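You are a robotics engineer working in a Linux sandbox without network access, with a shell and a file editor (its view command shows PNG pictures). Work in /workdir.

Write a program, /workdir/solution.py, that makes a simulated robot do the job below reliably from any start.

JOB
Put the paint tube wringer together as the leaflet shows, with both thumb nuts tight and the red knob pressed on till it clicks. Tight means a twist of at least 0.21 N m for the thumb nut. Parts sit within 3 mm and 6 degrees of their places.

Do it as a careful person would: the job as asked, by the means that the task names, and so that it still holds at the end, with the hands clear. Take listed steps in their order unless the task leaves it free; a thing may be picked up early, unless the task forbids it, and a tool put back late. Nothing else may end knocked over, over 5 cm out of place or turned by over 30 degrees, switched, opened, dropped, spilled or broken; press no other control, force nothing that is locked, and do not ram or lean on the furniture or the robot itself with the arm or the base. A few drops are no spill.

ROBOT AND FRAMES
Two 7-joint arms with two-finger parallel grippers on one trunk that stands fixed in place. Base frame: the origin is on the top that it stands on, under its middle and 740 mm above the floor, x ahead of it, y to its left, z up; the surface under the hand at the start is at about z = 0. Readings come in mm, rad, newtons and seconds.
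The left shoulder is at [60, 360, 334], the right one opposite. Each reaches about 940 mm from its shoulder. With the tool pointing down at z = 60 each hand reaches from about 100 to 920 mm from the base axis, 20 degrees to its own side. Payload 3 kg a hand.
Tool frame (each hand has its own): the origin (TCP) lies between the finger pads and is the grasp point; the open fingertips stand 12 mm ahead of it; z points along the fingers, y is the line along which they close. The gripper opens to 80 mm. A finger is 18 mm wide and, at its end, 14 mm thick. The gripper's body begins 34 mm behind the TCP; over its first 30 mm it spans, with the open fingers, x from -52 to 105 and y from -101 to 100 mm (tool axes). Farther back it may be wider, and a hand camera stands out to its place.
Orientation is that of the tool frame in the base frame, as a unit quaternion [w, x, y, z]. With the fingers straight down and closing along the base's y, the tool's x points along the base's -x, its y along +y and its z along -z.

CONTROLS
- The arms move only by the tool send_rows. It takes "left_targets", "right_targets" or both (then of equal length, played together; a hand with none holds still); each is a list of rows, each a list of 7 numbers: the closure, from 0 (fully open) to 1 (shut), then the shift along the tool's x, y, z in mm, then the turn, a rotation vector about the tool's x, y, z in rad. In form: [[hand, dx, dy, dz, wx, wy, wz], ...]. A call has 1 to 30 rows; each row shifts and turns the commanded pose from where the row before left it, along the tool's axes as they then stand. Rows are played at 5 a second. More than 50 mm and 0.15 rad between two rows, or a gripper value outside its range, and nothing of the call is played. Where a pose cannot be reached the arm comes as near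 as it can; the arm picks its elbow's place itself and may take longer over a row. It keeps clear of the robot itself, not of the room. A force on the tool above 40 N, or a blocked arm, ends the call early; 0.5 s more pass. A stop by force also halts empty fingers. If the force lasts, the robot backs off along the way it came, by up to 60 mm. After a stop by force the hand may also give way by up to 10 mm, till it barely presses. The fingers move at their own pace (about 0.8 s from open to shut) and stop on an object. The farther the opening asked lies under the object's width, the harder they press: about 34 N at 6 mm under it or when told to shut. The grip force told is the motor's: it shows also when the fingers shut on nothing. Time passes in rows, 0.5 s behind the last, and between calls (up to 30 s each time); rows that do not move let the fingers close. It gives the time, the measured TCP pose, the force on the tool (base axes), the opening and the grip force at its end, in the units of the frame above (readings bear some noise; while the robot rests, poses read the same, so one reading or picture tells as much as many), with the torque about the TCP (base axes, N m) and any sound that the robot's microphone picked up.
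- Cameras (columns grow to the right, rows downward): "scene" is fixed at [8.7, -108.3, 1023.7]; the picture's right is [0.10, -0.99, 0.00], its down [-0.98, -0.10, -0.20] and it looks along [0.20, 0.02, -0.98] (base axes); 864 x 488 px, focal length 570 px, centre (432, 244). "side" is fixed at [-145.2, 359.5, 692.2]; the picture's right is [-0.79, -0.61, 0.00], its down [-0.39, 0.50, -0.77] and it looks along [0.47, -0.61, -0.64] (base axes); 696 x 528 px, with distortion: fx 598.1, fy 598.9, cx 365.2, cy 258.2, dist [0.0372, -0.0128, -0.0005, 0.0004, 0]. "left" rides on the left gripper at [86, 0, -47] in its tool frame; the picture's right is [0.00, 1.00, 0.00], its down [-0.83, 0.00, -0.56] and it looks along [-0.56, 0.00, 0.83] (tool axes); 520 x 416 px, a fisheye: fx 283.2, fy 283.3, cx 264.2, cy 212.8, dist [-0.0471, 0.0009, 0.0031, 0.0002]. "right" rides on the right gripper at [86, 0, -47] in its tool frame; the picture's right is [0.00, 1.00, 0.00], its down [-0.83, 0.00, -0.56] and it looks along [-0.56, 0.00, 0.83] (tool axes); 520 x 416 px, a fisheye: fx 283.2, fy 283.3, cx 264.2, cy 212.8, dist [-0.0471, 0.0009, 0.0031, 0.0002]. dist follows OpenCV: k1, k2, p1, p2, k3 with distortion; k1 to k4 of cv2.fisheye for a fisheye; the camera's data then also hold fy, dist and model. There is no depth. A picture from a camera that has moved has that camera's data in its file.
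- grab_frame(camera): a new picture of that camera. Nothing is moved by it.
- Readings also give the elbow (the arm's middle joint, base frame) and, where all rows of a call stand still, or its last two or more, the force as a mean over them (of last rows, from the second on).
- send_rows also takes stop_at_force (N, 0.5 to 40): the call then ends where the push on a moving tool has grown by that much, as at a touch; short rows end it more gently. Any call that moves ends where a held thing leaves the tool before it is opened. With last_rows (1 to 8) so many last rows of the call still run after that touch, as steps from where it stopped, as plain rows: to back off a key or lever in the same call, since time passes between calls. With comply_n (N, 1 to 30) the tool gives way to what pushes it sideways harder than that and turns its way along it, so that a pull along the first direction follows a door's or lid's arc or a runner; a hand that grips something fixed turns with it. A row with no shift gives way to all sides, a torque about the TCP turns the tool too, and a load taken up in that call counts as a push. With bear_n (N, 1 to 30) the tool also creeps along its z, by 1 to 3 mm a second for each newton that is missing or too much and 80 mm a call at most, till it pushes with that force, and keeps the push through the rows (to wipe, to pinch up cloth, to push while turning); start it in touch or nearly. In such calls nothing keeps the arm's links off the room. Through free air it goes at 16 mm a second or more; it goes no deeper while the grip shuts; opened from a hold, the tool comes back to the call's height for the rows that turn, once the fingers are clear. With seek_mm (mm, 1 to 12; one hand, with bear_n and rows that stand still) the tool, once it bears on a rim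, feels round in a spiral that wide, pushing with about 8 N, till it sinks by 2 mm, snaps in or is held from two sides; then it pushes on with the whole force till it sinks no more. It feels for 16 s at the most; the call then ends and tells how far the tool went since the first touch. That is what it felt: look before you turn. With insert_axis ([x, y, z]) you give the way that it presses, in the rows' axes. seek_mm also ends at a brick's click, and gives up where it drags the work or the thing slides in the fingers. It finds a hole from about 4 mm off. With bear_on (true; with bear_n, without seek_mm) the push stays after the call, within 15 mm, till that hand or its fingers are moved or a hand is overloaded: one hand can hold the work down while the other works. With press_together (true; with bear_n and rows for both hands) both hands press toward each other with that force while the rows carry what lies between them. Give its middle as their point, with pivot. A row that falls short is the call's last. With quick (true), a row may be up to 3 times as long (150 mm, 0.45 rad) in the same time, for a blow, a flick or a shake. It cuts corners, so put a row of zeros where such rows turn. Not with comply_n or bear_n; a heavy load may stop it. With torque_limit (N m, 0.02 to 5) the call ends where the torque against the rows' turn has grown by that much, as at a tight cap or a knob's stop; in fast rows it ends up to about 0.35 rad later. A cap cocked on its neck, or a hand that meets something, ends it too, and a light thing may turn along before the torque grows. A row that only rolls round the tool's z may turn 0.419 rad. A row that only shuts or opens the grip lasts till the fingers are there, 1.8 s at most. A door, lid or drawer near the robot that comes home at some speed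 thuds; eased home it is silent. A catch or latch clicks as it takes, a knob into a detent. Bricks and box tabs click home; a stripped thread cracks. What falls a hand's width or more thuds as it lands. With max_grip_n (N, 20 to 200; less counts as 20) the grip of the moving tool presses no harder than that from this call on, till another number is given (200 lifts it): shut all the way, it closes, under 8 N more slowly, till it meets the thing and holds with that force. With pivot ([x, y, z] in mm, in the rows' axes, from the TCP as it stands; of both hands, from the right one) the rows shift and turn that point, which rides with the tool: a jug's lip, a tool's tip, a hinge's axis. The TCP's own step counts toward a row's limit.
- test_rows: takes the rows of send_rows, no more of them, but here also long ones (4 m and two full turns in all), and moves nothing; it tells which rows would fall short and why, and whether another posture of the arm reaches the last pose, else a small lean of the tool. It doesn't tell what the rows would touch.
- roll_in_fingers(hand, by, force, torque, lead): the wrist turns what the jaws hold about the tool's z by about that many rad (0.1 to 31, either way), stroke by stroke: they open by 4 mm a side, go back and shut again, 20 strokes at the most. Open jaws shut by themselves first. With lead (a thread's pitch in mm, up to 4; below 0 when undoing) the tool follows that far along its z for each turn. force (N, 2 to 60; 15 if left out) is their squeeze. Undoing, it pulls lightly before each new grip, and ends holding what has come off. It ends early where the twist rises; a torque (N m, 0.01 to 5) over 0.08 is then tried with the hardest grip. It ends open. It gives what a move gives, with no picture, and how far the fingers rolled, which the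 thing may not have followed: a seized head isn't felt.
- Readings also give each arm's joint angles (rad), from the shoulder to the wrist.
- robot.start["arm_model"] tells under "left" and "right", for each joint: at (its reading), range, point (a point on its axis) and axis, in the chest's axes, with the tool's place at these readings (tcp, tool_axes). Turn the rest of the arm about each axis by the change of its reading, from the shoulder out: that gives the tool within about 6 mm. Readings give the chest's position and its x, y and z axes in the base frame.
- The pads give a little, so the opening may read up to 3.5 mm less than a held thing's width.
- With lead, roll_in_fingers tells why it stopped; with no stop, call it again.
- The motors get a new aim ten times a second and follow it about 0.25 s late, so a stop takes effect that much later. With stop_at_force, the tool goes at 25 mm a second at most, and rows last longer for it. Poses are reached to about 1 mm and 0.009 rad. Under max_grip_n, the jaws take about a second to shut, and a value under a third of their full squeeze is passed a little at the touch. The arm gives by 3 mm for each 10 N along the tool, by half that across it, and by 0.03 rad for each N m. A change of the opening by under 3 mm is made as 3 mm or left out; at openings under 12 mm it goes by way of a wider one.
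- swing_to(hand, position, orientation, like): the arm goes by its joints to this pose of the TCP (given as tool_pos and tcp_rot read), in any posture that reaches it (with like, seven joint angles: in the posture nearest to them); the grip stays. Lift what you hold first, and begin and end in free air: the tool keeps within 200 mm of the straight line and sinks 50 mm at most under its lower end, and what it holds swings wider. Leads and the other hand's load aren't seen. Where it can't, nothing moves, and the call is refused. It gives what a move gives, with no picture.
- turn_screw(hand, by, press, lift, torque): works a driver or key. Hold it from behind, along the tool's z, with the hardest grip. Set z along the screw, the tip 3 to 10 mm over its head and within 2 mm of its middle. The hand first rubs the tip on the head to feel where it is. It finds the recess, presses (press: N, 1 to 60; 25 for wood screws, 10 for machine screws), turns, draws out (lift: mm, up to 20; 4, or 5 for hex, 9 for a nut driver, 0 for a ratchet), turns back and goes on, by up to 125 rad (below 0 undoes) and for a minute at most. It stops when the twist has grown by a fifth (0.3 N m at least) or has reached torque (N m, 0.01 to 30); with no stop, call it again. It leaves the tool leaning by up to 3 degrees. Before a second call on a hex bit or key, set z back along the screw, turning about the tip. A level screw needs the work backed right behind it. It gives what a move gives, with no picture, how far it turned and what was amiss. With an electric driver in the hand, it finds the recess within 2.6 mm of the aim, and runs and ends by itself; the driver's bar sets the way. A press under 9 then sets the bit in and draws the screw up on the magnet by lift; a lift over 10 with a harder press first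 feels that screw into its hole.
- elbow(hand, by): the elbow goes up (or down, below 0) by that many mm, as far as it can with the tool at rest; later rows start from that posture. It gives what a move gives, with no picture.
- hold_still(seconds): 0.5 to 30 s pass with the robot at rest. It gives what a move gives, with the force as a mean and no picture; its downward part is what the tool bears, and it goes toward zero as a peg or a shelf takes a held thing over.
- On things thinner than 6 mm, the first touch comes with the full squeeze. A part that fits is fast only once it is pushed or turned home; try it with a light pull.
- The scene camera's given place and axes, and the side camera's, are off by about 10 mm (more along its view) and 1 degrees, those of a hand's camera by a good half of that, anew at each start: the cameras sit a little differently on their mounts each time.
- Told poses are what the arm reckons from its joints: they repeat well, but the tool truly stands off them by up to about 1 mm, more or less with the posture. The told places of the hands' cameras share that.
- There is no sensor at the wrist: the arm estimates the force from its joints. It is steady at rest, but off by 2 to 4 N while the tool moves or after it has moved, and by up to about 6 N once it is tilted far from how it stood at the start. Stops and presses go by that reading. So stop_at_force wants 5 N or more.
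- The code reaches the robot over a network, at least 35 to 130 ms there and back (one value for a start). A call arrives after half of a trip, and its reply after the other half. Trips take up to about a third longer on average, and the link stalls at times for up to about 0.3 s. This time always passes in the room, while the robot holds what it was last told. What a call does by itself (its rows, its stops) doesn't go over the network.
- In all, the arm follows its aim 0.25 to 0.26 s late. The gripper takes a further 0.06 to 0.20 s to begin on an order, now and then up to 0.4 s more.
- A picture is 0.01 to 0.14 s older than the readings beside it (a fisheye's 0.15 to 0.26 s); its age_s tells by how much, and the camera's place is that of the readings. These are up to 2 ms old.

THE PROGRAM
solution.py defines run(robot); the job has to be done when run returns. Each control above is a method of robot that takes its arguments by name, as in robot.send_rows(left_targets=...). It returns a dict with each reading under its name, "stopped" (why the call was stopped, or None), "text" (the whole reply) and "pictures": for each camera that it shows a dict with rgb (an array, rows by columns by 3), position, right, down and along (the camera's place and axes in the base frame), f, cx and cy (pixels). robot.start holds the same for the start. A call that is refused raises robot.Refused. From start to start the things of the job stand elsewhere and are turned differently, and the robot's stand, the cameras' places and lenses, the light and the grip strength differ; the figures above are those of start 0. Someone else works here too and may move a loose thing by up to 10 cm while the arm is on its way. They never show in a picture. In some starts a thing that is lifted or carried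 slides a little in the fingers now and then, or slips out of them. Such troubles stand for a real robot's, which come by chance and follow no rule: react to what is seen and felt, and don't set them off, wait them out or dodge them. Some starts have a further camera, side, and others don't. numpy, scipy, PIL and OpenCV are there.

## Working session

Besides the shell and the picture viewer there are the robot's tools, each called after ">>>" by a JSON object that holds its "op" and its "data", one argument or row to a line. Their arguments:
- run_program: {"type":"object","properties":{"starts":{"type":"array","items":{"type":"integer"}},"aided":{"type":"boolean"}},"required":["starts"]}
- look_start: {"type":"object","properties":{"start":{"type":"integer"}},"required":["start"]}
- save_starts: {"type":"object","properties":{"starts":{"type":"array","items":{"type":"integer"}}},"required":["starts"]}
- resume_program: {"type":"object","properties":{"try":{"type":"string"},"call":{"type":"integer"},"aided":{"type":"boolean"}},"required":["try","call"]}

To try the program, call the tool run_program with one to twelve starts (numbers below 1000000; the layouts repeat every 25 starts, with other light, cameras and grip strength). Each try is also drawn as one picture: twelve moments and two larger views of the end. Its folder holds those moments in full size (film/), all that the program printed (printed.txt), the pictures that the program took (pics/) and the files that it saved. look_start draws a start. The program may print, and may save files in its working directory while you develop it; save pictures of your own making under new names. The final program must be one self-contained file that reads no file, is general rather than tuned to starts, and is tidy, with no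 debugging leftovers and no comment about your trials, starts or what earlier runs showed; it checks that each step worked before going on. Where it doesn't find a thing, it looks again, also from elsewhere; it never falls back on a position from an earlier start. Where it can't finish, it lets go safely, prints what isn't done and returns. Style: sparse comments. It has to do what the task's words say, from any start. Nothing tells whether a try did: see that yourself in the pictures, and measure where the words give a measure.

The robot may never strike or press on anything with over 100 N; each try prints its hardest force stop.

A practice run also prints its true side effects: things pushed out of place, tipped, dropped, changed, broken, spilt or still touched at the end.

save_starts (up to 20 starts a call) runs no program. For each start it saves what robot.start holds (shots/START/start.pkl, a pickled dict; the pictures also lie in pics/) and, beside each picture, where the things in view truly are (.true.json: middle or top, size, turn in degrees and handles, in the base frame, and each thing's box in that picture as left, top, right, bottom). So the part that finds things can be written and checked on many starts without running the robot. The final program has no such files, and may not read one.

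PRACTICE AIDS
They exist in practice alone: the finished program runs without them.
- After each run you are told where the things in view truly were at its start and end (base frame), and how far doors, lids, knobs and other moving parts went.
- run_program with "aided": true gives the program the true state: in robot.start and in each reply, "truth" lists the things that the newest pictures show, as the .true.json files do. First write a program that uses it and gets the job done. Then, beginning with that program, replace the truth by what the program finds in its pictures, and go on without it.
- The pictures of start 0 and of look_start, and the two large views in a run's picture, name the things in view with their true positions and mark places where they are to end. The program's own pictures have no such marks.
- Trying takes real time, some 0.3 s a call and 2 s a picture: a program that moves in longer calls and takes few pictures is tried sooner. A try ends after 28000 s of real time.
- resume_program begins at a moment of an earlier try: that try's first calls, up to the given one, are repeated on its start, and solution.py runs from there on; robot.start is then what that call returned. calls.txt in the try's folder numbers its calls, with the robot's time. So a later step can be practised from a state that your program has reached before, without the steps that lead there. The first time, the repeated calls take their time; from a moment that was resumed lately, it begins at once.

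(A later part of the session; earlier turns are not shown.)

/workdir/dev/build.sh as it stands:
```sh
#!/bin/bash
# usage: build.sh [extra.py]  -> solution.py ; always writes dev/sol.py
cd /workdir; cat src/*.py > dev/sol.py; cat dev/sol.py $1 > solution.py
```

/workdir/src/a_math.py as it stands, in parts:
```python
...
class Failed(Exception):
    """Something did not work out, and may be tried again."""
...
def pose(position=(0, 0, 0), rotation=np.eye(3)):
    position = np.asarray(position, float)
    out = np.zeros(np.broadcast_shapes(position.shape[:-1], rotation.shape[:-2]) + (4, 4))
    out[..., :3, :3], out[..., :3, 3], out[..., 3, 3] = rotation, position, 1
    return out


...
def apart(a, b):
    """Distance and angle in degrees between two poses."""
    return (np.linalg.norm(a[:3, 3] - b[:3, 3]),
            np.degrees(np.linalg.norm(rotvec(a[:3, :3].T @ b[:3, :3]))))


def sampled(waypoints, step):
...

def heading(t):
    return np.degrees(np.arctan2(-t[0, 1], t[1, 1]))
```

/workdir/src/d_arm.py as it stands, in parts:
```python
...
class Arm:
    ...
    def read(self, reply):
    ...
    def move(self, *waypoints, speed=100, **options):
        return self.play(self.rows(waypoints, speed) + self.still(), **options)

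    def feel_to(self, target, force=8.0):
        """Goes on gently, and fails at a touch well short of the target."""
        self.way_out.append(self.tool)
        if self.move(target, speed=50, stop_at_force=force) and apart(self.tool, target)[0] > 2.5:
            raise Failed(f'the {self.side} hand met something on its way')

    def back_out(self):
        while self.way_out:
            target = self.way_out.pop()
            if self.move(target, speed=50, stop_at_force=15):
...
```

```bash
cd /workdir; cat src/h_*.py src/i_*.py
```

```text
# ---------------------------------------------------------------- planning

LIFT = 70.0


class Move:
    """A straight-lined tool path from its far end (path[0]) inward, with what it is meant for.
    Once found feasible it has postures in which to begin it."""

    def __init__(self, cost, path, near=None, **purpose):
        self.cost, self.path, self.near, self.postures = cost, path, near, None
        self.__dict__.update(purpose)


def cheapest(moves):
    return sorted(moves, key=lambda move: move.cost)


class Room:
    def __init__(self, arms):
        self.arms = arms
        self.parts, self.clutter = [], Boxes()
        self.surveyed = False
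        self.frame = self.leaflet = self.cradle = self.chock = None
        self.span = (-80.0, 740.0, min(-760.0, arms[0].tool[1, 3] - 140), 200.0)

    def other(self, arm):
        return next(other for other in self.arms if other is not arm)

    def field(self):
        return np.add(self.span, (30, -30, 15, 0))

    def loose(self):
        return [part for part in self.parts if not part.mounted]

    def fixtures(self):
        boxes = MAST_BOXES + FOOT_BOXES.at(pose(self.arms[0].chain.foot)) + FOOT_BOXES.at(pose(self.arms[1].chain.foot))
        return boxes if self.leaflet is None else boxes + LEAFLET_BOXES.at(self.leaflet)

    def things(self, without=None, frame=True, holders=True):
        """Boxes round all that stands on the table."""
        boxes = self.fixtures()
        for place, fixture, wanted in ((self.frame, FRAME_BOXES, frame), (self.cradle, CRADLE_BOXES, holders),
                                       (self.chock, CHOCK_BOXES, holders)):
            if wanted and place is not None:
                boxes += fixture.at(place)
        for part in self.parts:
            if part is not without and all(part is not arm.held for arm in self.arms):
                boxes += part.kind.boxes.at(part.place, 0 if part.mounted else 0.5)
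        return boxes

    def obstacles(self, without=None):
        """The things, the table, and all that has not been looked at."""
        _, far, right, left = self.span
        boxes = self.things(without) + Boxes(
            (-900, 1500, -2000, 1500, -100, -3), (-900, -200, -2000, 1500, 0, 1500), (far, 1500, -2000, 1500, 0, 1500), (-900, 1500, -2000, right, 0, 1500),
            (150, far, left, 1500, 0, 50), (380, far, left, 1500, 0, 270))
        if self.leaflet is None:
            boxes += Boxes((500, far, right, left, 0, 270), (380, 500, right, left, 0, 200))
        if not self.surveyed:
            boxes += Boxes((0, 500, right, left, 0, 115 if self.frame is None else 55))
        return boxes

    def space(self, arm, opening=None, without=None):
        hand = HAND_BODY + finger_boxes(arm.width if opening is None else opening)
        if arm.held and opening is None:
            hand += arm.held.kind.boxes.at(arm.in_hand)
        return Space(arm, self.other(arm), self.obstacles(without), hand)

    def free_spots(self, part):
        """Open places on the table, on the way from the part to the frame: (cost, place)."""
        back, far, right, left = self.span
        points = np.array(list(product(np.arange(max(back + 100, 100), far - 100, 25), np.arange(right + 120, left - 60, 25), [0])))
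        things = self.things(part) + self.clutter
        room = ball_gaps(points[None], part.kind.shape.radius, things.poses, things.halves)[0].min(1)
        high = ball_gaps(points[None] + (0, 0, 110), 50, things.poses, things.halves)[0].min(1)
        reach = np.min([np.linalg.norm(points - arm.chain.foot, axis=1) for arm in self.arms], 0)
        costs = (sum(np.linalg.norm(points - place[:3, 3], axis=1) for place in (part.place, self.frame)) / 250
                 + np.maximum(50 - room, 0) / 10 + np.maximum(70 - high, 0) / 20 + np.maximum(290 - reach, 0) / 30)
        costs[room < 15] = np.inf
        spots = []
        while len(spots) < 6 and np.isfinite(costs.min()):
            spots.append((costs.min(), pose(points[costs.argmin()])))
            costs[np.linalg.norm(points - points[costs.argmin()], axis=1) < 100] = np.inf
        return spots


def feasible(space, moves, count=1, least=1.0):
    """The cheapest few of the moves that the hand has room for and the arm can follow."""
    moves = [move for move, gap in zip(moves, space.hand_gap(np.array([move.path[-1] for move in moves])))
             if gap > least] if moves else []
    if not moves:
        return []
    poses = [sampled(move.path, 18) for move in moves]
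    for move, gaps in zip(moves, np.split(space.hand_gap(np.concatenate(poses)), np.cumsum([len(p) for p in poses])[:-1])):
        move.cost += squeeze(gaps.min()) if gaps.min() > least else np.inf
    found, refused = [], []
    for move in cheapest(moves):
        if not np.isfinite(move.cost) or len(found) >= count and move.cost > found[count - 1].cost - 1.5:
            break
        if any(np.abs(move.path[-1] - tool)[:3, :3].max() < 0.08 and apart(move.path[-1], tool)[0] < 10 for tool in refused):
            continue
        q, costs = space.ways(move.path)
        if move.near is not None:
            costs = costs + 0.4 * np.linalg.norm(q - move.near, axis=1)
        if len(q):
            move.cost, move.postures = move.cost + costs.min(), q[np.argsort(costs)]
            found = cheapest(found + [move])
        else:
            refused.append(move.path[-1])
    return found


def seat_moves(room, arm, part, seat, hold, width, least=1.0):
    kind = part.kind
    moves = [Move(cost + extra, [room.frame @ seat @ out @ twist @ hold for out in entry], arm.q if arm.held else None)
             for cost, twist in kind.seat_turns for extra, entry in kind.entries]
    return feasible(room.space(arm, width + 6, part), moves, 3 if arm.held else 1, least)


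def seat_grips(room, arm, part, seat):
    """The grips with which this arm can mount the part: (cost, hold, width, posture at the seat)."""
    return [(cost + move.cost, hold, width, move.postures[0]) for cost, hold, width in part.kind.grips
            for move in seat_moves(room, arm, part, seat, hold, width, 2.0)[:1]]


def pick_move(cost, place, hold, near, lift=LIFT * EZ, **purpose):
    return Move(cost, [pose(lift) @ place @ hold, place @ hold], near, place=place, hold=hold, lift=lift, **purpose)


def direct_picks(room, arm, part, place, grips):
    """Ways to take the part from a place with a grip that also serves to mount it."""
    found = []
    for play, penalty in ((6, 0), (3, 2)):
        if grips and not found:
            opening = grips[0][2] + 2 * play
            moves = [pick_move(cost + extra + penalty, place @ twist, hold, near, arm=arm, part=part, width=width, opening=opening, rest=None)
                     for cost, hold, width, near in grips for extra, twist in part.kind.pick_turns]
            clear = table_gap(np.array([move.path[-1] for move in moves]), opening) > 1
            found = feasible(room.space(arm, opening, part), [move for move, good in zip(moves, clear) if good], 2)
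    return found


def set_downs(kind, rest, holds, tilts):
    """Tool poses that leave the part on the table, that many degrees about the grip short of its rest."""
    tools = rest @ holds @ spin(EY, tilts)
    lowest = ((tools @ inverse(holds))[:, 2] @ np.c_[kind.shape.corners, np.ones(len(kind.shape.corners))].T).min(1)
    return pose(np.outer(0.5 - lowest, EZ)) @ tools


def put_moves(room, arm, part, rest, hold, width, near):
    tilts = np.array([0, 4, -4, 8, -8, 12, -12, 16, -16])
    downs = set_downs(part.kind, rest, np.array([hold] * len(tilts)), tilts)
    k = np.argmax(table_gap(downs, width + 10) > 1)
    moves = [Move(cost, [shift(z=height) @ spot @ spin(EZ, yaw) @ downs[k] for height in (45, 0)], near,
                  place=spot @ spin(EZ, yaw) @ rest) for cost, spot in room.free_spots(part) for yaw in range(0, 360, 30)]
    return feasible(room.space(arm, width + 10, part), moves, 12)


def pinch_picks(room, arm, part, rest, pinch, opening, random, count=5000):
    """Draws random holds on a pair of faces, and betters the most promising ones step by step."""
    kind, space, turning = part.kind, room.space(arm, opening, part), part.kind.stage(part.place) > 0
    drawn = random.integers(len(kind.pick_turns), size=count)
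    extras, twists = (np.array(column)[drawn] for column in zip(*kind.pick_turns))
    tilts = random.choice([0, 0, 4, -4, 8, -8, 12, -12], count) * turning
    slants = random.choice([0, 0, 0.5, 1], count) * (part.middle[2] < 20)
    places, extras = part.place @ twists, extras + np.abs(tilts) / 4 + 2 * slants

    def rate(holds, k):
        holds, costs, skews = pinch.rate(holds, kind.shape.middle)
        tools, skews = places[k] @ holds, np.degrees(rotate(places[k, :3, :3], skews))
        lifts = LIFT * (EZ - slants[k, None] * (EZ + tools[:, :3, 2]))
        costs += (extras[k] + 8 * (1 + tools[:, 2, 2])
                  + (1 + 2 * turning) * (np.abs(skews[:, 2]) / 8 + (skews[:, :2] ** 2).sum(1) / 30))
        gaps = np.minimum(table_gap(tools, opening), table_gap(set_downs(kind, rest, holds, tilts[k]), opening))
        hopeful = (gaps > -8) & (costs < 45)
        gaps[hopeful] = np.min([gaps[hopeful], 4 * box_gaps(holds[hopeful], space.hand, kind.boxes) - 3] + [
            space.hand_gap(pose(part_way * lifts[hopeful]) @ tools[hopeful]) for part_way in (0, 0.3, 0.8)], 0)
        return holds, lifts, np.where(gaps > 1, costs, np.inf), costs + squeeze(gaps) + 5 * (gaps < 1.5) + 100 * ~hopeful

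    holds, _, _, marks = rate(pinch.holds(random, count), np.arange(count))
    k = np.argsort(marks + random.uniform(0, 30, count))[:120]
    holds = holds[k]
    for size in 0.8 ** np.arange(10):
        steps = random.normal(size=(4, len(k), 6)) * size * [3, 0, 3, 0.06, 0.15, 0.2] * (random.random((4, len(k), 6)) < 0.6)
        steps[0] = 0
        tried = rate(np.concatenate([holds @ nudge(step) for step in steps]), np.tile(k, 4))
        best = tried[3].reshape(4, -1).argmin(0) * len(k) + np.arange(len(k))
        holds, lifts, costs, _ = (column[best] for column in tried)
    return feasible(space, [pick_move(cost, place, hold, None, lift, arm=arm, part=part, width=pinch.width, opening=opening, rest=rest)
                            for cost, place, hold, lift in zip(costs, places[k], holds, lifts) if cost < 45], 2)


def shift_picks(room, arm, part, rest, random):
    """Ways to take the part so that it can be put down elsewhere, in the given rest."""
    found = []
    for (play, penalty), pinch in product(((6, 0), (2.5, 3), (10, 3)), part.kind.pinches):
        if all(move.cost > 7 + penalty + pinch.cost for move in found):
            for move in pinch_picks(room, arm, part, rest, pinch, pinch.width + 2 * play, random):
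                move.cost += penalty
                found.append(move)
    return cheapest(found)


# ---------------------------------------------------------------- getting about and looking round

LENS_SPREAD = [4, 4, 6, 0.6, 0.6, 0.6]
SWEEP = [(-50, 300, -90), (0, 300, -90), (50, 300, -90), (50, 300, 90), (0, 300, 90), (-50, 300, 90)]
SEARCH_ORDER = (LONG_ROLLER, SHORT_ROLLER, KNOB, BRIDGE, GUIDE, BLOCK, NUT)
FAINT, LIKELY, SURE, CERTAIN = 0.3, 0.45, 0.55, 0.66


class Scout:
    def __init__(self, robot):
        self.robot = robot
        self.right, self.left = Arm(robot, 'right'), Arm(robot, 'left')
        self.room = Room([self.right, self.left])
        self.random = np.random.default_rng(0)
        self.tumbled = set()
        self.focus = self.right.tool[:3, 3]

    def pause(self):
        reply = self.robot.hold_still(seconds=0.5)
        for arm in self.room.arms:
            arm.read(reply)

    def look(self, arm):
        self.pause()
        return View(self.robot.grab_frame(camera=arm.side)['pictures'][arm.side], arm, self.room.other(arm))

    def travel(self, arm, moves):
        """Takes the arm to the start of one of the moves, in a posture from which it can go through with it."""
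        space = self.room.space(arm)
        for move in moves[:4]:
            tried = []
            for q in move.postures:
                if len(tried) == 3 or any(np.abs(q - other).max() < 0.5 for other in tried):
                    continue
                tried.append(q)
                route = space.route(arm.q, q, arm.held is not None, self.random)
                if (route is not None and all(arm.swing(waypoint) for waypoint in route[:-1]) and arm.swing(q, move.path[0])
                        and (len(move.path) == 1 or arm.can_follow(move.path[1:]))):
                    return move
                print('  [no way]', route is None, end=' ')  # dbg
        raise Failed(f'the {arm.side} arm found no way')

    def go_to_any(self, arm, choices):
        self.travel(arm, feasible(self.room.space(arm), [Move(cost, [tool], arm.q) for cost, tool in choices], 3, 8))

    def view_of(self, arm, point, yaw, distance, blockers):
        """Goes to see a point from above, with the hand turned by about this yaw."""
        blockers = blockers + arm.links().without_near(arm.tool[:3, 3], 250)
        choices = []
        for turned, lean, further in product(range(-180, 180, 30), (0, 20, -20, 40), (0, 50)):
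            tool = grip(point, yaw + turned, lean, distance + further)
            if not blockers.hide(point[None], carry(tool, CAMERA_AT))[0]:
                choices.append((abs(lean) / 15 + further / 25 + abs(turned) / 15, tool))
        self.go_to_any(arm, choices)
        return self.look(arm)

    def views_of(self, arm, point, yaws, distance=130, blockers=None):
        views, blockers = [], blockers or self.room.things().without_near(point, 8)
        for yaw in yaws:
            with contextlib.suppress(Failed):
                views.append(self.view_of(arm, point, yaw, distance, blockers))
        return views

    def park(self, arm):
        side = 1 if arm is self.left else -1
        if apart(arm.tool, arm.parked)[0] > 5:
            self.go_to_any(arm, [(abs(bearing - 40) / 20 + abs(yaw) / 90, pose(arm.chain.foot) @ spin(EZ, side * bearing)
                                  @ grip((330, 0, 420), yaw, 0, 0)) for bearing in (40, 20, 0) for yaw in (0, 45, -45)])
            arm.parked = arm.tool

    def sweep(self, stations):
        views = []
        for bearing, radius, yaw in stations:
            with contextlib.suppress(Failed):
                self.go_to_any(self.right, [
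                    (cost, pose(self.right.chain.foot) @ spin(EZ, bearing + offset) @ grip((radius, 0, height), yaw, -12, 0))
                    for cost, offset, height in ((0, 0, 305), (2, 0, 340), (4, -0.2 * bearing, 340))])
                views.append(self.look(self.right))
        return views

    def random_sweep(self):
        return self.sweep([(bearing + self.random.uniform(-12, 12), self.random.uniform(280, 400),
                            self.random.choice([-140, -90, -45, 0, 45, 90, 140])) for bearing in range(-75, 76, 30)])

    def survey(self):
        self.left.move(shift(z=max(0, 390 - self.left.tool[2, 3])) @ self.left.tool)
        self.park(self.left)
        views = self.sweep(SWEEP)
        for tries_left in (2, 1, 0):
            try:
                self.find_table(views)
                self.find_leaflet(views)
                views += self.find_frame(views)
                break
            except Failed:
                if not tries_left:
                    raise
                views += self.random_sweep()
        self.find_table(views)
        self.find_leaflet(views)
        self.search(views)

    def find_table(self, views):
        chart = Chart(views, Boxes(), (-200, 900, -1200, self.room.span[3]), 0)
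        bare = cv2.morphologyEx((chart.blend('table') > 0.7).astype(np.uint8), cv2.MORPH_OPEN, np.ones((15, 15)))
        xs, ys = (chart.corner[axis] + CELL * np.flatnonzero(bare.sum(axis) * CELL > 100) for axis in (0, 1))
        if not len(xs) or not len(ys):
            raise Failed('the table was not found')
        self.room.span = (xs[0], xs[-1] - 10, ys[0] + 10, self.room.span[3])

    def find_leaflet(self, views):
        """The leaflet stands on the table like a tent; its foot shows as a long straight end of the bare top."""
        room = self.room
        chart = Chart(views, Boxes(), (200, room.span[1] - 90, room.span[2], room.span[3] + 200), 0)
        covered = chart.blend('grey') * ~chart.bare()
        strip = np.array([(0, -210), (40, -210), (40, 210), (0, 210)])
        found = [guess for guess in chart.search(covered, [strip], range(-30, 31, 2), 0.15, 3) if guess[1, 3] < room.span[3] - 100]
        if found:
            place, score = judge(LEAFLET_SHAPE, 'grey', found[0], views, Boxes(), (15, 30, 1, 0.3, 2, 5), 20)
            print('leaflet', round(score, 2), place[:2, 3].round(), round(heading(place)))  # dbg
            room.leaflet = place if score > 0.25 else None

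    def find_frame(self, views):
        room = self.room
        chart = Chart(views, room.things(), room.field(), 8)
        plate = FRAME_SHAPE.solids[0].corners[:, :2] - FRAME_SHAPE.middle[:2]
        for guess in chart.search(chart.blend('blue'), [plate], range(-90, 90, 5), 0.3, 2):
            room.frame = guess @ shift(*-FRAME_SHAPE.middle[:2])
            with contextlib.suppress(Failed):
                return self.calibrate(self.right)
        room.frame = None
        raise Failed('the frame was not found')

    def calibrate(self, arm):
        """Fits the way the arm's camera sits on its mount, and with the first camera the frame's place."""
        room, middle = self.room, shift(*FRAME_SHAPE.middle[:2])
        views = self.views_of(arm, carry(room.frame, FRAME_SHAPE.middle), (90, 0, -90, 180), blockers=room.fixtures())
        if len(views) < 2:
            raise Failed(f'the {arm.side} camera cannot get over the frame')
        blockers, results = room.things(frame=False), []
        for attempt in range(24):
            scatter = self.random.normal(size=8) * [3, 3, 5, 0, 0, 0, 4, 4] * (attempt > 0)
            turned = (0, 0, 180, 0, 90, -90)[attempt % 6] * (arm is self.right)
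            arm.lens, place = nudge(scatter[:6]), room.frame @ middle @ shift(*scatter[6:]) @ spin(EZ, turned) @ inverse(middle)
            for reach in (20, 10, 6):
                place, share = fit(FRAME_SHAPE, place, views, blockers, (15, 15, 0.7, 0.3, 0.3, 20), reach, lens_spread=LENS_SPREAD)
            results.append((share, place, arm.lens))
            if share > 0.62:
                break
        share, place, arm.lens = max(results, key=lambda result: result[0])
        print(f'{arm.side} camera fitted, share {share:.2f}', attempt, twist(arm.lens).round(3), place[:3, 3].round(1), round(heading(place), 2))  # dbg
        if share < 0.45:
            raise Failed(f'the {arm.side} camera does not make out the frame')
        arm.calibrated = True
        if arm is self.right:
            room.frame = place
        return views

    def missing(self):
        needed, known = [kind for kind, _ in STEPS], [part.kind for part in self.room.parts]
        return [kind for kind in SEARCH_ORDER for _ in range(needed.count(kind) - known.count(kind))]

    def refresh(self, views):
        """Brings the places of the loose parts up to date, and forgets those that are seen to be gone."""
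        room = self.room
        for part in room.loose():
            kind, blockers = part.kind, room.things(part)
            near = [view for view in nearest(views, part.middle, blockers)
                    if np.linalg.norm(view.camera[:3, 3] - part.middle) < 330 and view.shows(kind.shape, part.place, blockers)]
            if near:
                place, score = locate(kind.shape, kind.colour, part.place, near, blockers, square(6), 8)
                if score > LIKELY and max(apart(place, part.place)) < 4:
                    self.note(part, place)
                else:
                    print('  gone:', kind.name, round(score, 2))  # dbg
                    room.parts.remove(part)

    def search(self, views):
        """Finds the parts that are missing, looking on from elsewhere if need be."""
        self.room.surveyed, dismissed = False, []
        for lap in range(3):
            if lap and self.missing():
                views = views[-12:] + self.random_sweep()
            for kind in self.missing():
                self.find_part(kind, views, lap > 0 or kind in self.tumbled, dismissed)
        self.room.surveyed = True

    def find_part(self, kind, views, any_rest, dismissed):
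        room = self.room
        rests = [kind.stocked] + [rest for _, rest in kind.rests if any_rest and rest is not kind.stocked]
        holders = kind not in (LONG_ROLLER, SHORT_ROLLER, KNOB)
        things, taken = room.things(), room.things(frame=False, holders=holders)
        found = sorted((result for rest in rests for result in detect(kind, rest, views, things, room.field())),
                       key=lambda result: -result[1])
        print(kind.name, [(round(float(score), 2), *place[:2, 3].round().tolist()) for place, score in found[:3]])  # dbg
        looks_left = 3
        for place, score in found:
            part = Part(kind, place)
            if score < FAINT or not looks_left:
                return
            if (taken.distances(np.r_[part.middle[:2], 3]).min() < 6
                    or any(key == (kind, any_rest) and np.linalg.norm(part.middle - point) < 20 for key, point in dismissed)):
                continue
            dismissed.append(((kind, any_rest), part.middle))
            if score < CERTAIN or any_rest:
                place, score = self.examine(kind, part.middle, rests)
                looks_left -= 1
            if score > SURE and box_gaps(place[None], kind.boxes, room.things(holders=holders))[0] > -4:
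                room.parts.append(part)
                return self.note(part, place)

    def examine(self, kind, point, rests):
        """Looks closely from three sides to tell in which rest, and where exactly, a part lies."""
        room = self.room
        views, blockers = self.views_of(self.right, point, (50, -70, 170), 85), room.things(holders=False)
        if np.abs(carry(inverse(room.frame), point)[:2] - FRAME_SHAPE.middle[:2]).max() < 80:
            rests = rests + [shift(z=8.4) @ rest for rest in rests]
        results = [identify(kind, shift(*(point - carry(rest, kind.shape.middle))[:2]) @ rest, views, blockers, 13)
                   for rest in rests]
        print('  examined', [round(float(score), 2) for _, score in results])  # dbg
        return max(results, key=lambda result: result[1])

    def note(self, part, place):
        room, height = self.room, place[2, 3]
        part.place = place
        level = shift(*place[:3, 3]) @ spin(EZ, heading(place))
        if part.kind is LONG_ROLLER and 22 < height < 27:
            room.cradle = level @ shift(-28)
        elif part.kind is SHORT_ROLLER and 22 < height < 27 and room.cradle is not None:
            room.cradle = level @ spin(EZ, 180 * (level[:3, 0] @ room.cradle[:3, 0] < 0)) @ shift(28)
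        elif part.kind is KNOB and 26 < height < 32:
            room.chock = level
```

```bash
cd /workdir; cat src/j_*.py; cat dev/r_log.py
```

```text
# ---------------------------------------------------------------- the job

PITCH = 1.0
RUN_DOWN_TORQUE = 0.25
NIP_TORQUES = (0.42, 0.33, 0.27)


def plane_along(point, normal, direction):
    """Axes at a point with z along the normal and y as near as can be to the direction."""
    x = np.cross(direction, normal)
    x /= np.linalg.norm(x)
    return pose(point, np.array([x, np.cross(normal, x), normal]).T)


def short_of(arm, target, way):
    return (target - arm.tool)[:3, 3] @ way


class Job(Scout):
    def shifts_of(self, parts, room):
        """Ways to take any of the parts, to put it down more handily and nearer to the right way up."""
        picks = []
        for (arm, toll), part in product(((self.right, 11), (self.left, 13)), parts):
            stage = part.kind.stage(part.place)
            toll += 10 * (stage + part.shifts)
            if all(move.cost > toll + 4 for move in picks):
                self.park(room.other(arm))
                rest = next(rest for lower, rest in part.kind.rests if lower == max(stage - 1, 0))
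                for move in shift_picks(room, arm, part, rest, self.random):
                    move.cost += toll
                    picks.append(move)
        return cheapest(picks)

    def hemmed_in(self):
        """Ways to take a part from beside the frame that would be hard to get at once the wringer has grown."""
        room, kinds = self.room, [kind for kind, _ in STEPS]
        for part in room.loose():
            turn_at = kinds.index(part.kind)
            if turn_at and not part.cleared and np.linalg.norm((part.place - room.frame)[:2, 3]) < 170:
                later = copy.copy(room)
                later.parts = ([Part(kind, room.frame @ seat) for kind, seat in STEPS[:turn_at + (kinds.count(part.kind) > 1)]]
                               + [other for other in room.parts if kinds.index(other.kind) >= turn_at])
                cost = min((move.cost for move in self.shifts_of([part], later)), default=np.inf)
                picks = self.shifts_of([part], room) if cost > 19 else []
                print('hemmed', part.kind.name, round(cost, 1), picks and round(picks[0].cost, 1))  # dbg
                if picks and picks[0].cost < cost - 2:
                    return picks
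                part.cleared = True
        return []

    def choose(self, kind, seat):
        """The best ways to take a part of this kind straight to its seat, or else to shift it or another."""
        room = self.room
        parts = [part for part in room.loose() if part.kind is kind]
        if not parts:
            raise Failed(f'no {kind.name} is in sight')
        self.grips, picks = {}, self.hemmed_in() if room.parts == room.loose() else []
        if picks:
            return picks
        for arm, toll in ((self.right, 0), (self.left, 3)):
            self.park(room.other(arm))
            self.grips[arm] = [(cost + toll, *rest) for cost, *rest in seat_grips(room, arm, parts[0], seat)]
            for part in parts:
                picks += direct_picks(room, arm, part, part.place, self.grips[arm])
            if picks and cheapest(picks)[0].cost < 11 + 10 * min(part.shifts for part in parts):
                return cheapest(picks)
        if any(self.grips.values()):
            picks += self.shifts_of(parts, room)
        if not picks:
            self.grips = {}
            points = [part.middle for part in parts] + [room.frame[:3, 3]]
            picks = self.shifts_of([other for other in room.loose() if other not in parts and not other.shifts
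                                    and np.linalg.norm(other.middle - points, axis=1).min() < 130], room)
        if not picks:
            raise Failed(f'no hand can get at the {kind.name}')
        return cheapest(picks)

    def hover(self, picks):
        """Goes over a part and looks at it again. Returns the move, or None if that has to be planned anew."""
        room, arm = self.room, picks[0].arm
        self.park(room.other(arm))
        if not arm.calibrated:
            self.calibrate(arm)
        arm.open_to(picks[0].opening)
        move = self.travel(arm, [move for move in picks if move.arm is arm and move.opening == picks[0].opening])
        part, kind, blockers = move.part, move.part.kind, room.things(move.part, holders=False)
        self.focus, view = part.middle, self.look(arm)
        print(kind.name, arm.side, 'direct' if move.rest is None else 'shift', round(move.cost, 1), 'at', arm.reply['clock'])  # dbg
        if not view.shows(kind.shape, move.place, blockers):
            view = self.view_of(arm, part.middle, heading(arm.tool), 100, blockers)
            self.travel(arm, [move])
        place, score = locate(kind.shape, kind.colour, move.place, [view], blockers, square(10), 12)
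        print(f'  above: {score:.2f}', twist(inverse(move.place) @ place).round(2))  # dbg
        moved = max(apart(place, move.place)) > 3.5
        if score < (CERTAIN if moved else SURE):
            room.parts.remove(part)
            raise Failed(f'the {kind.name} is not where it was')
        self.note(part, place)
        move.view = view
        return None if moved else move

    def take(self, move):
        arm, part, kind = move.arm, move.part, move.part.kind
        place, blockers = part.place, self.room.things(part, holders=False)
        arm.settle_at(pose(move.lift) @ place @ move.hold, 100, 0.6)
        arm.feel_to(place @ move.hold)
        view = self.look(arm)
        if view.shows(kind.shape, place, blockers):
            place, _ = fit(kind.shape, place, [move.view, view], blockers, (2, 2, 1.5, 0.3, 0.3, 2), 6)
            place, score = judge(kind.shape, kind.colour, place, [view], blockers, (0.5, 0.5, 0.5, 0.3, 0.3, 1), 3)
            print(f'  down: {score:.2f}', twist(inverse(part.place) @ place).round(2))  # dbg
            if score < FAINT:
                raise Failed(f'the {kind.name} is not between the fingers')
            if apart(arm.tool, place @ move.hold)[0] > 0.5:
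                arm.move(place @ move.hold, speed=25, stop_at_force=8)
        arm.in_hand = arm.as_taken = inverse(arm.tool) @ place
        arm.open_to(0)
        arm.play(arm.still(2))
        if not max(move.width - 5, 1) < arm.width < (move.width + 3 if move.rest is None else move.opening - 1):
            raise Failed(f'the fingers did not close well on the {kind.name}')
        arm.held, arm.held_width = part, arm.width
        arm.back_out()
        self.check_grip(arm)

    def check_grip(self, arm):
        part = arm.held
        if arm.width < arm.held_width - min(4, arm.held_width / 2):
            arm.held = None
            self.lose(part, arm.tool[:3, 3])
            raise Failed(f'the {part.kind.name} slipped out of the fingers')

    def lose(self, part, near):
        self.room.parts.remove(part)
        self.tumbled.add(part.kind)
        self.focus = near

    def inspect_load(self, arm, view):
        """Finds how the held part sits in the fingers, where it may have slid or turned."""
        self.check_grip(arm)
        kind, tool, blockers = arm.held.kind, view.tool, self.room.things()
        if not view.shows(kind.shape, tool @ arm.in_hand, blockers):
            return
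        pivot = plane_along(carry(tool, (0, 0, 5)), tool[:3, 1], -EZ)
        place, score = judge(kind.shape, kind.colour, tool @ arm.in_hand, [view], blockers, (0.7, 1, 1, 0.6, 0.6, 1), 3, pivot)
        slid, better = locate(kind.shape, kind.colour, tool @ arm.as_taken, [view], blockers, (-2, 2, -2, 12), 14,
                              (0.7, 4, 1.2, 0.8, 0.8, 5), pivot)
        if max(score, better) < FAINT:
            raise Failed(f'the {kind.name} has moved in the fingers')
        arm.in_hand = inverse(tool) @ (slid if better > score + 0.08 else place)
        print(f'  in hand: {score:.2f}/{better:.2f}', (arm.in_hand[:3, 3] - arm.as_taken[:3, 3]).round(1), np.degrees(rotvec(arm.in_hand[:3, :3] @ arm.as_taken[:3, :3].T)).round(1), end='')  # dbg

    def align(self, arm, seat):
        """Places the held part and the frame from one picture, and returns the frame's place."""
        room, view = self.room, self.look(arm)
        self.inspect_load(arm, view)
        blockers = room.things(frame=False) + arm.held.kind.boxes.at(arm.tool @ arm.in_hand, 1.5)
        frame, share = fit(FRAME_SHAPE, room.frame, [view], blockers, (1.5, 1.5, 1.5, 0.2, 0.2, 0.4), 4, room.frame @ seat)
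        print(f'  frame: {share:.2f}', twist(inverse(room.frame) @ frame)[:3].round(1))  # dbg
        return frame if share > 0.3 else room.frame

    def let_go(self, arm, play):
        arm.open_to(min(arm.width + 1 + play, 80))
        arm.play(arm.still(2))
        arm.held = None

    def put_down(self, arm, rest, choosy):
        room, part, kind = self.room, arm.held, arm.held.kind
        moves = put_moves(room, arm, part, rest, inverse(arm.in_hand), arm.width, arm.q)
        if choosy and kind.stage(rest) == 0:
            for move in moves[:12]:
                move.cost += min((pick.cost for each, grips in self.grips.items()
                                  for pick in direct_picks(room, each, part, move.place, grips)), default=30)
            moves = cheapest(moves[:12])
        move = self.travel(arm, moves)
        place = move.path[-1] @ arm.in_hand
        with contextlib.suppress(Failed):
            self.inspect_load(arm, self.look(arm))
        if not arm.held:
            raise Failed(f'the {kind.name} slipped out of the fingers')
        arm.way_out.append(arm.tool)
        arm.move(shift(z=-2) @ place @ inverse(arm.in_hand), speed=50, stop_at_force=6)
        print('  put down', (arm.tool @ arm.in_hand - place)[:3, 3].round(1), move.place[:3, 3].round())  # dbg
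        if choosy and (arm.tool @ arm.in_hand - place)[2, 3] > 4:
            room.clutter += kind.boxes.at(move.place, 15)
            raise Failed(f'something lies under the {kind.name}')
        self.let_go(arm, 8)
        arm.back_out()
        turned = kind.stage(part.place) > 0
        part.place, part.shifts, part.cleared = move.place, part.shifts + 1, True
        view, blockers, score = self.look(arm), room.things(part), 1
        if view.shows(kind.shape, part.place, blockers):
            part.place, score = locate(kind.shape, kind.colour, move.place, [view], blockers, square(10), 45)
            print(f'  lies: {score:.2f}', twist(inverse(move.place) @ part.place).round(2))  # dbg
        if turned or score < CERTAIN:
            self.lose(part, move.place[:3, 3])
            raise Failed(f'the {kind.name} may not lie as it was put down')

    def present(self, arm, seat):
        """Brings the held part up to its seat. Returns where the tool has to go from there, and which way."""
        room = self.room
        move = self.travel(arm, seat_moves(room, arm, arm.held, seat, inverse(arm.in_hand), arm.width + 1, 0))
        *approach, release = [inverse(room.frame) @ tool @ arm.in_hand for tool in move.path]
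        frame = self.align(arm, seat)
        for place in approach[1:]:
            arm.feel_to(frame @ place @ inverse(arm.in_hand))
        frame = self.align(arm, seat)
        arm.settle_at(frame @ approach[-1] @ inverse(arm.in_hand), 20, 0.3)
        arm.way_out.append(arm.tool)
        arm.held.place = room.frame @ pose(seat[:3, 3], release[:3, :3])
        way = frame[:3, :3] @ (release - approach[-1])[:3, 3]
        return frame @ release @ inverse(arm.in_hand), way / np.linalg.norm(way)

    def mount(self, arm, seat):
        part = arm.held
        engage = {NUT: self.start_nut, KNOB: self.press_on}.get(part.kind, self.slide_in)
        for tries_left in (2, 1, 0):
            try:
                target, way = self.present(arm, seat)
                engage(arm, target, way)
                break
            except Failed as trouble:
                print(' ', trouble)  # dbg
                if not (tries_left and arm.held):
                    raise
                self.check_grip(arm)
                arm.back_out()
        if part.kind is NUT:
            self.tighten(arm, target, way)
        else:
            self.let_go(arm, 6)
        arm.back_out()
        self.confirm(arm, part, way)

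    def slide_in(self, arm, target, way):
        # A part that is let go above its seat meets nothing that it could be pressed against.
        beyond = 0 if apart(target @ arm.in_hand, arm.held.place)[0] > 3 else 2
        for _ in range(4):
            before = short_of(arm, target, way)
            arm.move(shift(*(before + beyond) * way) @ arm.tool, speed=15, stop_at_force=14)
            print('  in:', bool(arm.reply['stopped']), (arm.tool - target)[:3, 3].round(1), arm.force)  # dbg
            self.check_grip(arm)
            if short_of(arm, target, way) > max(1.5, before - 1):
                arm.press(way, 12, 3)
                print('  seek:', (arm.tool - target)[:3, 3].round(1), tail(arm))  # dbg
            if short_of(arm, target, way) < 1.5:
                return
        if short_of(arm, target, way) > 4:
            raise Failed(f'the {arm.held.kind.name} does not go in')

    def start_nut(self, arm, target, way):
        arm.move(target, speed=15, stop_at_force=6)
        print('  touch:', (arm.tool - target)[:3, 3].round(1), arm.force)  # dbg
        if short_of(arm, target, way) > 8.7:
            arm.press(way, 8, 3)
            print('  seek:', (arm.tool - target)[:3, 3].round(1), tail(arm))  # dbg
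        self.check_grip(arm)
        if not 2 < short_of(arm, target, way) < 8.7:
            raise Failed('the thumb nut does not go on its stud')

    def tighten(self, arm, target, way):
        """Runs the nut down and nips it up as hard as the fingers' grip allows."""
        part, arm.held = arm.held, None
        for _ in range(7):
            reached = arm.roll(by=31, lead=PITCH, torque=RUN_DOWN_TORQUE)
            if short_of(arm, target, way) < (2.5 if reached else -2):
                if any(arm.roll(by=1.2, force=60, torque=torque) for torque in NIP_TORQUES):
                    return
        arm.open_to(0)
        if arm.width > arm.held_width / 2:
            raise Stuck('the thumb nut does not get tight')
        self.lose(part, part.middle)
        raise Failed('the thumb nut came off its stud')

    def press_on(self, arm, target, way):
        arm.clicked = False
        arm.move(target, speed=15, stop_at_force=8)
        print('  touch:', (arm.tool - target)[:3, 3].round(1), arm.force)  # dbg
        for _ in range(3):
            arm.press(way, 30, 3)
            print('  press:', (arm.tool - target)[:3, 3].round(1), arm.force, arm.clicked, tail(arm))  # dbg
            self.check_grip(arm)
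            if arm.clicked:
                return
        raise Failed('the red knob does not click')

    def confirm(self, arm, part, way):
        """Checks by sight that a part has come to rest in its seat."""
        room, kind, seated = self.room, part.kind, part.place
        blockers, pivot = room.things(part), plane_along(part.middle, room.frame[:3, 0], -way)
        views, place, score = [self.look(arm)], seated, 0
        for yaws in ((), (0, 130, -130)):
            views = [view for view in views + self.views_of(arm, part.middle, yaws, 110, room.things(part, frame=False))
                     if view.shows(kind.shape, seated, blockers)]
            if views:
                place, score = locate(kind.shape, kind.colour, seated, views, blockers, (-1, 1, -2, 22), 10, (1, 6, 0.7, 1, 2, 4), pivot)
            distance, angle = apart(place, seated)
            print(f'  seated: {score:.2f}', len(views), (place - seated)[:3, 3].round(1), round(angle, 1))  # dbg
            if score > LIKELY and distance < 2.8 and angle < 5:
                break
        else:
            # The nut's twist and the knob's click have already told that they are home.
            if kind not in (NUT, KNOB):
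                part.place, self.focus = place, part.middle
                if score < SURE:
                    self.lose(part, part.middle)
                raise Failed(f'the {kind.name} does not sit in its place')
        part.mounted = True

    def empty_hands(self):
        self.pause()
        for arm in self.room.arms:
            part = arm.held
            with contextlib.suppress(Failed):
                if part:
                    self.check_grip(arm)
                    arm.back_out()
                    upward = (arm.tool @ arm.in_hand)[2, :3]
                    self.put_down(arm, max((rest for _, rest in part.kind.rests), key=lambda rest: rest[2, :3] @ upward), False)
            if arm.held:
                arm.way_out.append(arm.tool)
                arm.move(shift(z=-arm.tool[2, 3]) @ arm.tool, speed=50, stop_at_force=6)
                self.lose(part, arm.tool[:3, 3])
            if arm.closure == 1:
                self.let_go(arm, 6)
            arm.back_out()

    def recover(self):
        """Gets the hands empty and clear, and takes stock of the table anew."""
        self.empty_hands()
        self.park(self.left)
        self.room.surveyed = False
        views = self.views_of(self.right, self.focus * [1, 1, 0], (0, 110, -110), 190)
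        self.refresh(views)
        self.search(views)

    def step(self, kind, seat):
        searches_left = 2
        for _ in range(16):
            try:
                move = self.hover(self.choose(kind, seat))
                if move is None:
                    continue
                self.take(move)
                if move.rest is None:
                    return self.mount(move.arm, seat)
                self.put_down(move.arm, move.rest, True)
            except Failed as trouble:
                print(f'{trouble}; looking again')
                self.recover()
                if all(part.kind is not kind for part in self.room.loose()):
                    self.tumbled.add(kind)
                    searches_left -= 1
                    if searches_left < 0:
                        raise Stuck(f'the {kind.name} was not found')
        raise Stuck(f'the {kind.name} could not be mounted')


def tail(arm):  # dbg
    return arm.reply['text'].split('chest axes')[-1].split('\n', 1)[-1].replace('\n', ' | ')[:300]  # dbg
  # dbg
  # dbg
def run(robot):
    job, steps = Job(robot), list(STEPS)
    try:
        job.survey()
        while steps:
            job.step(*steps[0])
            steps.pop(0)
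        print('The wringer is put together.')
    except (Failed, Stuck, robot.Refused) as trouble:
        print(f'Stopped, since {trouble}. Not done:', ', '.join(kind.name for kind, _ in steps))
    with contextlib.suppress(Failed, robot.Refused):
        job.empty_hands()
        job.park(job.left)
        job.park(job.right)


import pickle as _pickle, os as _os, time as _time, builtins as _b, traceback as _tb
_views, _short = [], []
def print(*a, **k):
    if 'file' in k: return _b.print(*a, **k)
    with open('out.txt', 'a') as f: _b.print(*a, file=f, **k)
    t = ' '.join(map(str, a))
    if any(w in t for w in ('looking again', 'Stopped', 'put together')): _b.print(t)
def _logged(self, arm):
    reply = self.robot.hold_still(seconds=0.5)
    for each in self.room.arms: each.read(reply)
    o = self.robot.grab_frame(camera=arm.side); pic = o['pictures'][arm.side]
    r = self.room
    state = dict(lens=arm.lens, frame=r.frame, leaflet=r.leaflet, cradle=r.cradle, chock=r.chock, span=r.span, parts=[(p.kind.name, p.place, p.mounted) for p in r.parts],
                 held=arm.held and r.parts.index(arm.held), in_hand=getattr(arm, 'in_hand', None), call=self.robot.n)
    with open('views.pkl', 'ab') as f:
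        _pickle.dump((pic, {k: v for k, v in reply.items() if k != 'pictures'}, o.get('truth'), arm.side, state), f)
    _views.append(0); print(f'#{len(_views) - 1}', end=' ')
    return View(pic, arm, self.room.other(arm))
Scout.look = _logged

class _Spy:
    def __init__(self, robot): self.robot, self.start, self.Refused, self.n = robot, robot.start, robot.Refused, 0
    def __getattr__(self, name):
        def call(**k):
            try: r = getattr(self.robot, name)(**k)
            except self.Refused as e:
                print('R', end=' ')
                with open('log.txt', 'a') as f: print('REFUSED', name, k, e, file=f)
                raise
            self.n += 1
            with open('log.txt', 'a') as f: print(self.n, name, str(k)[-250:], '\n   ', ' | '.join(l for l in r.get('text', '').split('\n') if not l.startswith(('chest', 'left_' if k.get('hand', 'left' if 'left_targets' in k else '') != 'left' else 'right_'))), file=f)
            if 'heard' in r.get('text', ''): print('<' + r['text'].partition('heard:')[2].partition('\n')[0] + f' @{self.n}>', end=' ')
            return r
        return call

_KINDS = {k.name: k for k, _ in STEPS}
class _P(_pickle.Pickler):
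    def persistent_id(self, o):
        return o.name if isinstance(o, Kind) else 'robot' if isinstance(o, _Spy) else 'C:' + o.__name__ if isinstance(o, type) and globals().get(o.__name__) is o and o.__module__ == __name__ else None
class _U(_pickle.Unpickler):
    def persistent_load(self, i): return self.spy if i == 'robot' else globals()[i[2:]] if i.startswith('C:') else _KINDS[i]
_step = Job.step
def _saved(self, kind, seat):
    i = next(i for i, s in enumerate(STEPS) if s[1] is seat)
    with open(f'state{i}.pkl', 'wb') as f: _P(f).dump(self)
    print(f'[step {i} call {self.robot.n} cpu {_time.process_time():.0f}]', end=' ')
    return _step(self, kind, seat)
Job.step = _saved
_recover, _count = Job.recover, []
def _limited(self):
    _count.append(0)
    if len(_count) > 9: raise Stuck('too many recoveries (dev)')
    print(f'[recover call {self.robot.n}]', end=' ')
    _recover(self)
Job.recover = _limited
_run = run
def run(robot):
    np.set_printoptions(suppress=True)
    spy = _Spy(robot)
    if not _os.path.exists('/workdir/dev/resume.txt'): return _run(spy)
    d, i, n, *first = open('/workdir/dev/resume.txt').read().split(); spy.n = int(n)
    with open(f'/workdir/runs/{d}/state{i}.pkl', 'rb') as f:
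        u = _U(f); u.spy = spy; job = u.load()
    job.pause()
    try:
        for kind, seat in STEPS[int((first or [i])[0]):int(first[1]) if len(first) > 1 else None]: job.step(kind, seat)
    except Stuck as e: print('Stopped', e)
    job.park(job.right)
```

```bash
cd /workdir; python - <<'E'
import re
p='src/a_math.py'; s=open(p).read()
s=s.replace('''def heading(t):''','''def stand_off(tool, outer):
    """How far an empty hand has to keep back, to pass a part when its fingers close askew to the way from outer."""
    way = (outer - tool)[:3, 3]
    return pose(-20 * abs(tool[:3, 1] @ way) / max(np.linalg.norm(way), 5) * tool[:3, 2])


def heading(t):''')
open(p,'w').write(s)
p='src/d_arm.py'; s=open(p).read()
s=s.replace('''    def feel_to(self, target, force=8.0):
        """Goes on gently, and fails at a touch well short of the target."""
        self.way_out.append(self.tool)
        if self.move(target, speed=50, stop_at_force=force) and apart(self.tool, target)[0] > 2.5:
            raise Failed(f'the {self.side} hand met something on its way')

    def back_out(self):
        while self.way_out:
''','''    def feel_to(self, target):
        """Goes on gently, and fails at a touch well short of the target."""
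        self.way_out.append(self.tool)
        back = np.eye(4) if self.held else stand_off(target, self.tool)
        detour = [back @ self.tool, back @ target] if np.linalg.norm(back[:3, 3]) > 2 else []
        if self.move(*detour, target, speed=50, stop_at_force=8) and apart(self.tool, target)[0] > 2.5:
            raise Failed(f'the {self.side} hand met something on its way')

    def back_out(self):
        if self.way_out and not self.held:
            back = stand_off(self.tool, self.way_out[-1])
            if np.linalg.norm(back[:3, 3]) > 2:
                self.way_out = [back @ tool for tool in self.way_out + [self.tool]]
        while self.way_out:
''')
open(p,'w').write(s)
p='src/h_plan.py'; s=open(p).read()
s=s.replace('''    poses = [sampled(move.path, 18) for move in moves]
''','''    poses = [sampled(move.path, 18) for move in moves]
    poses = [np.r_[line, [stand_off(line[-1], line[-2:][0]) @ line[-1]]] for line in poses]
''')
open(p,'w').write(s)
E
grep -n "feel_to" src/*.py; dev/build.sh; cat dev/st.py dev/p10.py; grep -n "step 7" -A14 runs/029_start12/out.txt | cut -c1-220
```

```text
src/d_arm.py:50:    def feel_to(self, target):
src/j_job.py:106:        arm.feel_to(place @ move.hold)
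src/j_job.py:205:            arm.feel_to(frame @ place @ inverse(arm.in_hand))
from vv import *
import sol
class U(pickle.Unpickler):
    def persistent_load(self,i): return None if i=='robot' else getattr(sol,i[2:]) if i.startswith('C:') else KINDS[i]
def state(d,i): return U(open(f'/workdir/runs/{d}/state{i}.pkl','rb')).load()
from p7 import *
room,parts=setup(12,7); part=parts[0]; kind,seat=STEPS[7]; arm=room.arms[0]; ch=arm.chain
sp=room.space(arm,62,part)
for x,lean,ent in ((-10,5,0),(-10,8,0),(-10,10,0),(-15,5,0),(-19,0,0),(-10,5,1),(-10,8,1),(-15,5,1),(-15,2,1),(-19,0,1)):
    e=[kind.entries[0][1],[shift(-11,0,14),shift(z=10),shift()]][ent]
    hold=low_grip(x,0,180,-lean,4); path=[room.frame@seat@o@hold for o in e]
    q=ch.postures(path[0],.02); g=sp.arm_gap(q); q=q[g>0]
    print(x,lean,ent,len(g),len(q),end=' ')
    if not len(q): print(); continue
    for st in (14,2):
        P=sampled(path,st); tr=ch.follow(q,P); err=np.abs(ch.forward(tr)-P).max((1,2,3)); stride=np.abs(np.diff(tr,axis=1)).max((1,2)); gg=np.min([sp.arm_gap(tr[:,i]) for i in range(0,len(P),2)],0)
        k=np.argmin(err-(gg>0)); print('|',(err<.3).sum(),((err<.3)&(gg>0)).sum(),err[k].round(2),stride[k].round(2),gg[k].round(),end='')
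    print(tr[k,0],tr[k,-1])
95:[step 7 call 489 cpu 134] #68 tube guide right shift 13.0 at 1305.0
96-  above: 0.89 [ 0.29 -0.77  0.14  0.   -0.   -0.  ]
97-#69   down: 0.68 [-0.42  0.33  0.58  0.   -0.    0.  ]
98-#70   in hand: 0.80/0.80 [-0.  -0.7  0.7] [-0.2 -0.1 -0.2]  put down [ 1.1  1.2 -0.2] [ 375. -523.    0.]
99-#71   lies: 0.92 [ 0.84 -1.51  0.11 -0.   -0.    0.  ]
100-#72 tube guide right direct 10.6 at 1345.8
101-  above: 0.89 [-0.36 -1.6   0.06 -0.   -0.   -0.  ]
102-#73   down: 0.87 [ 0.13  0.44 -0.13 -0.    0.01  0.  ]
103-  the right arm found no way
104-  the right arm found no way
105-  the right arm found no way
106-the right arm found no way; looking again
107-[recover call 540] #74   in hand: 0.84/0.85 [-0.5  0.1 -0.2] [ 0.  -0.2  0. ]  put down [0.3 0.1 0.1] [ 375. -523.    0.]
108-#75   lies: 0.90 [-0.38 -0.49  0.06 -0.    0.    0.01]
109-#76 #77 #78 #79 tube guide right direct 10.6 at 1397.7
```

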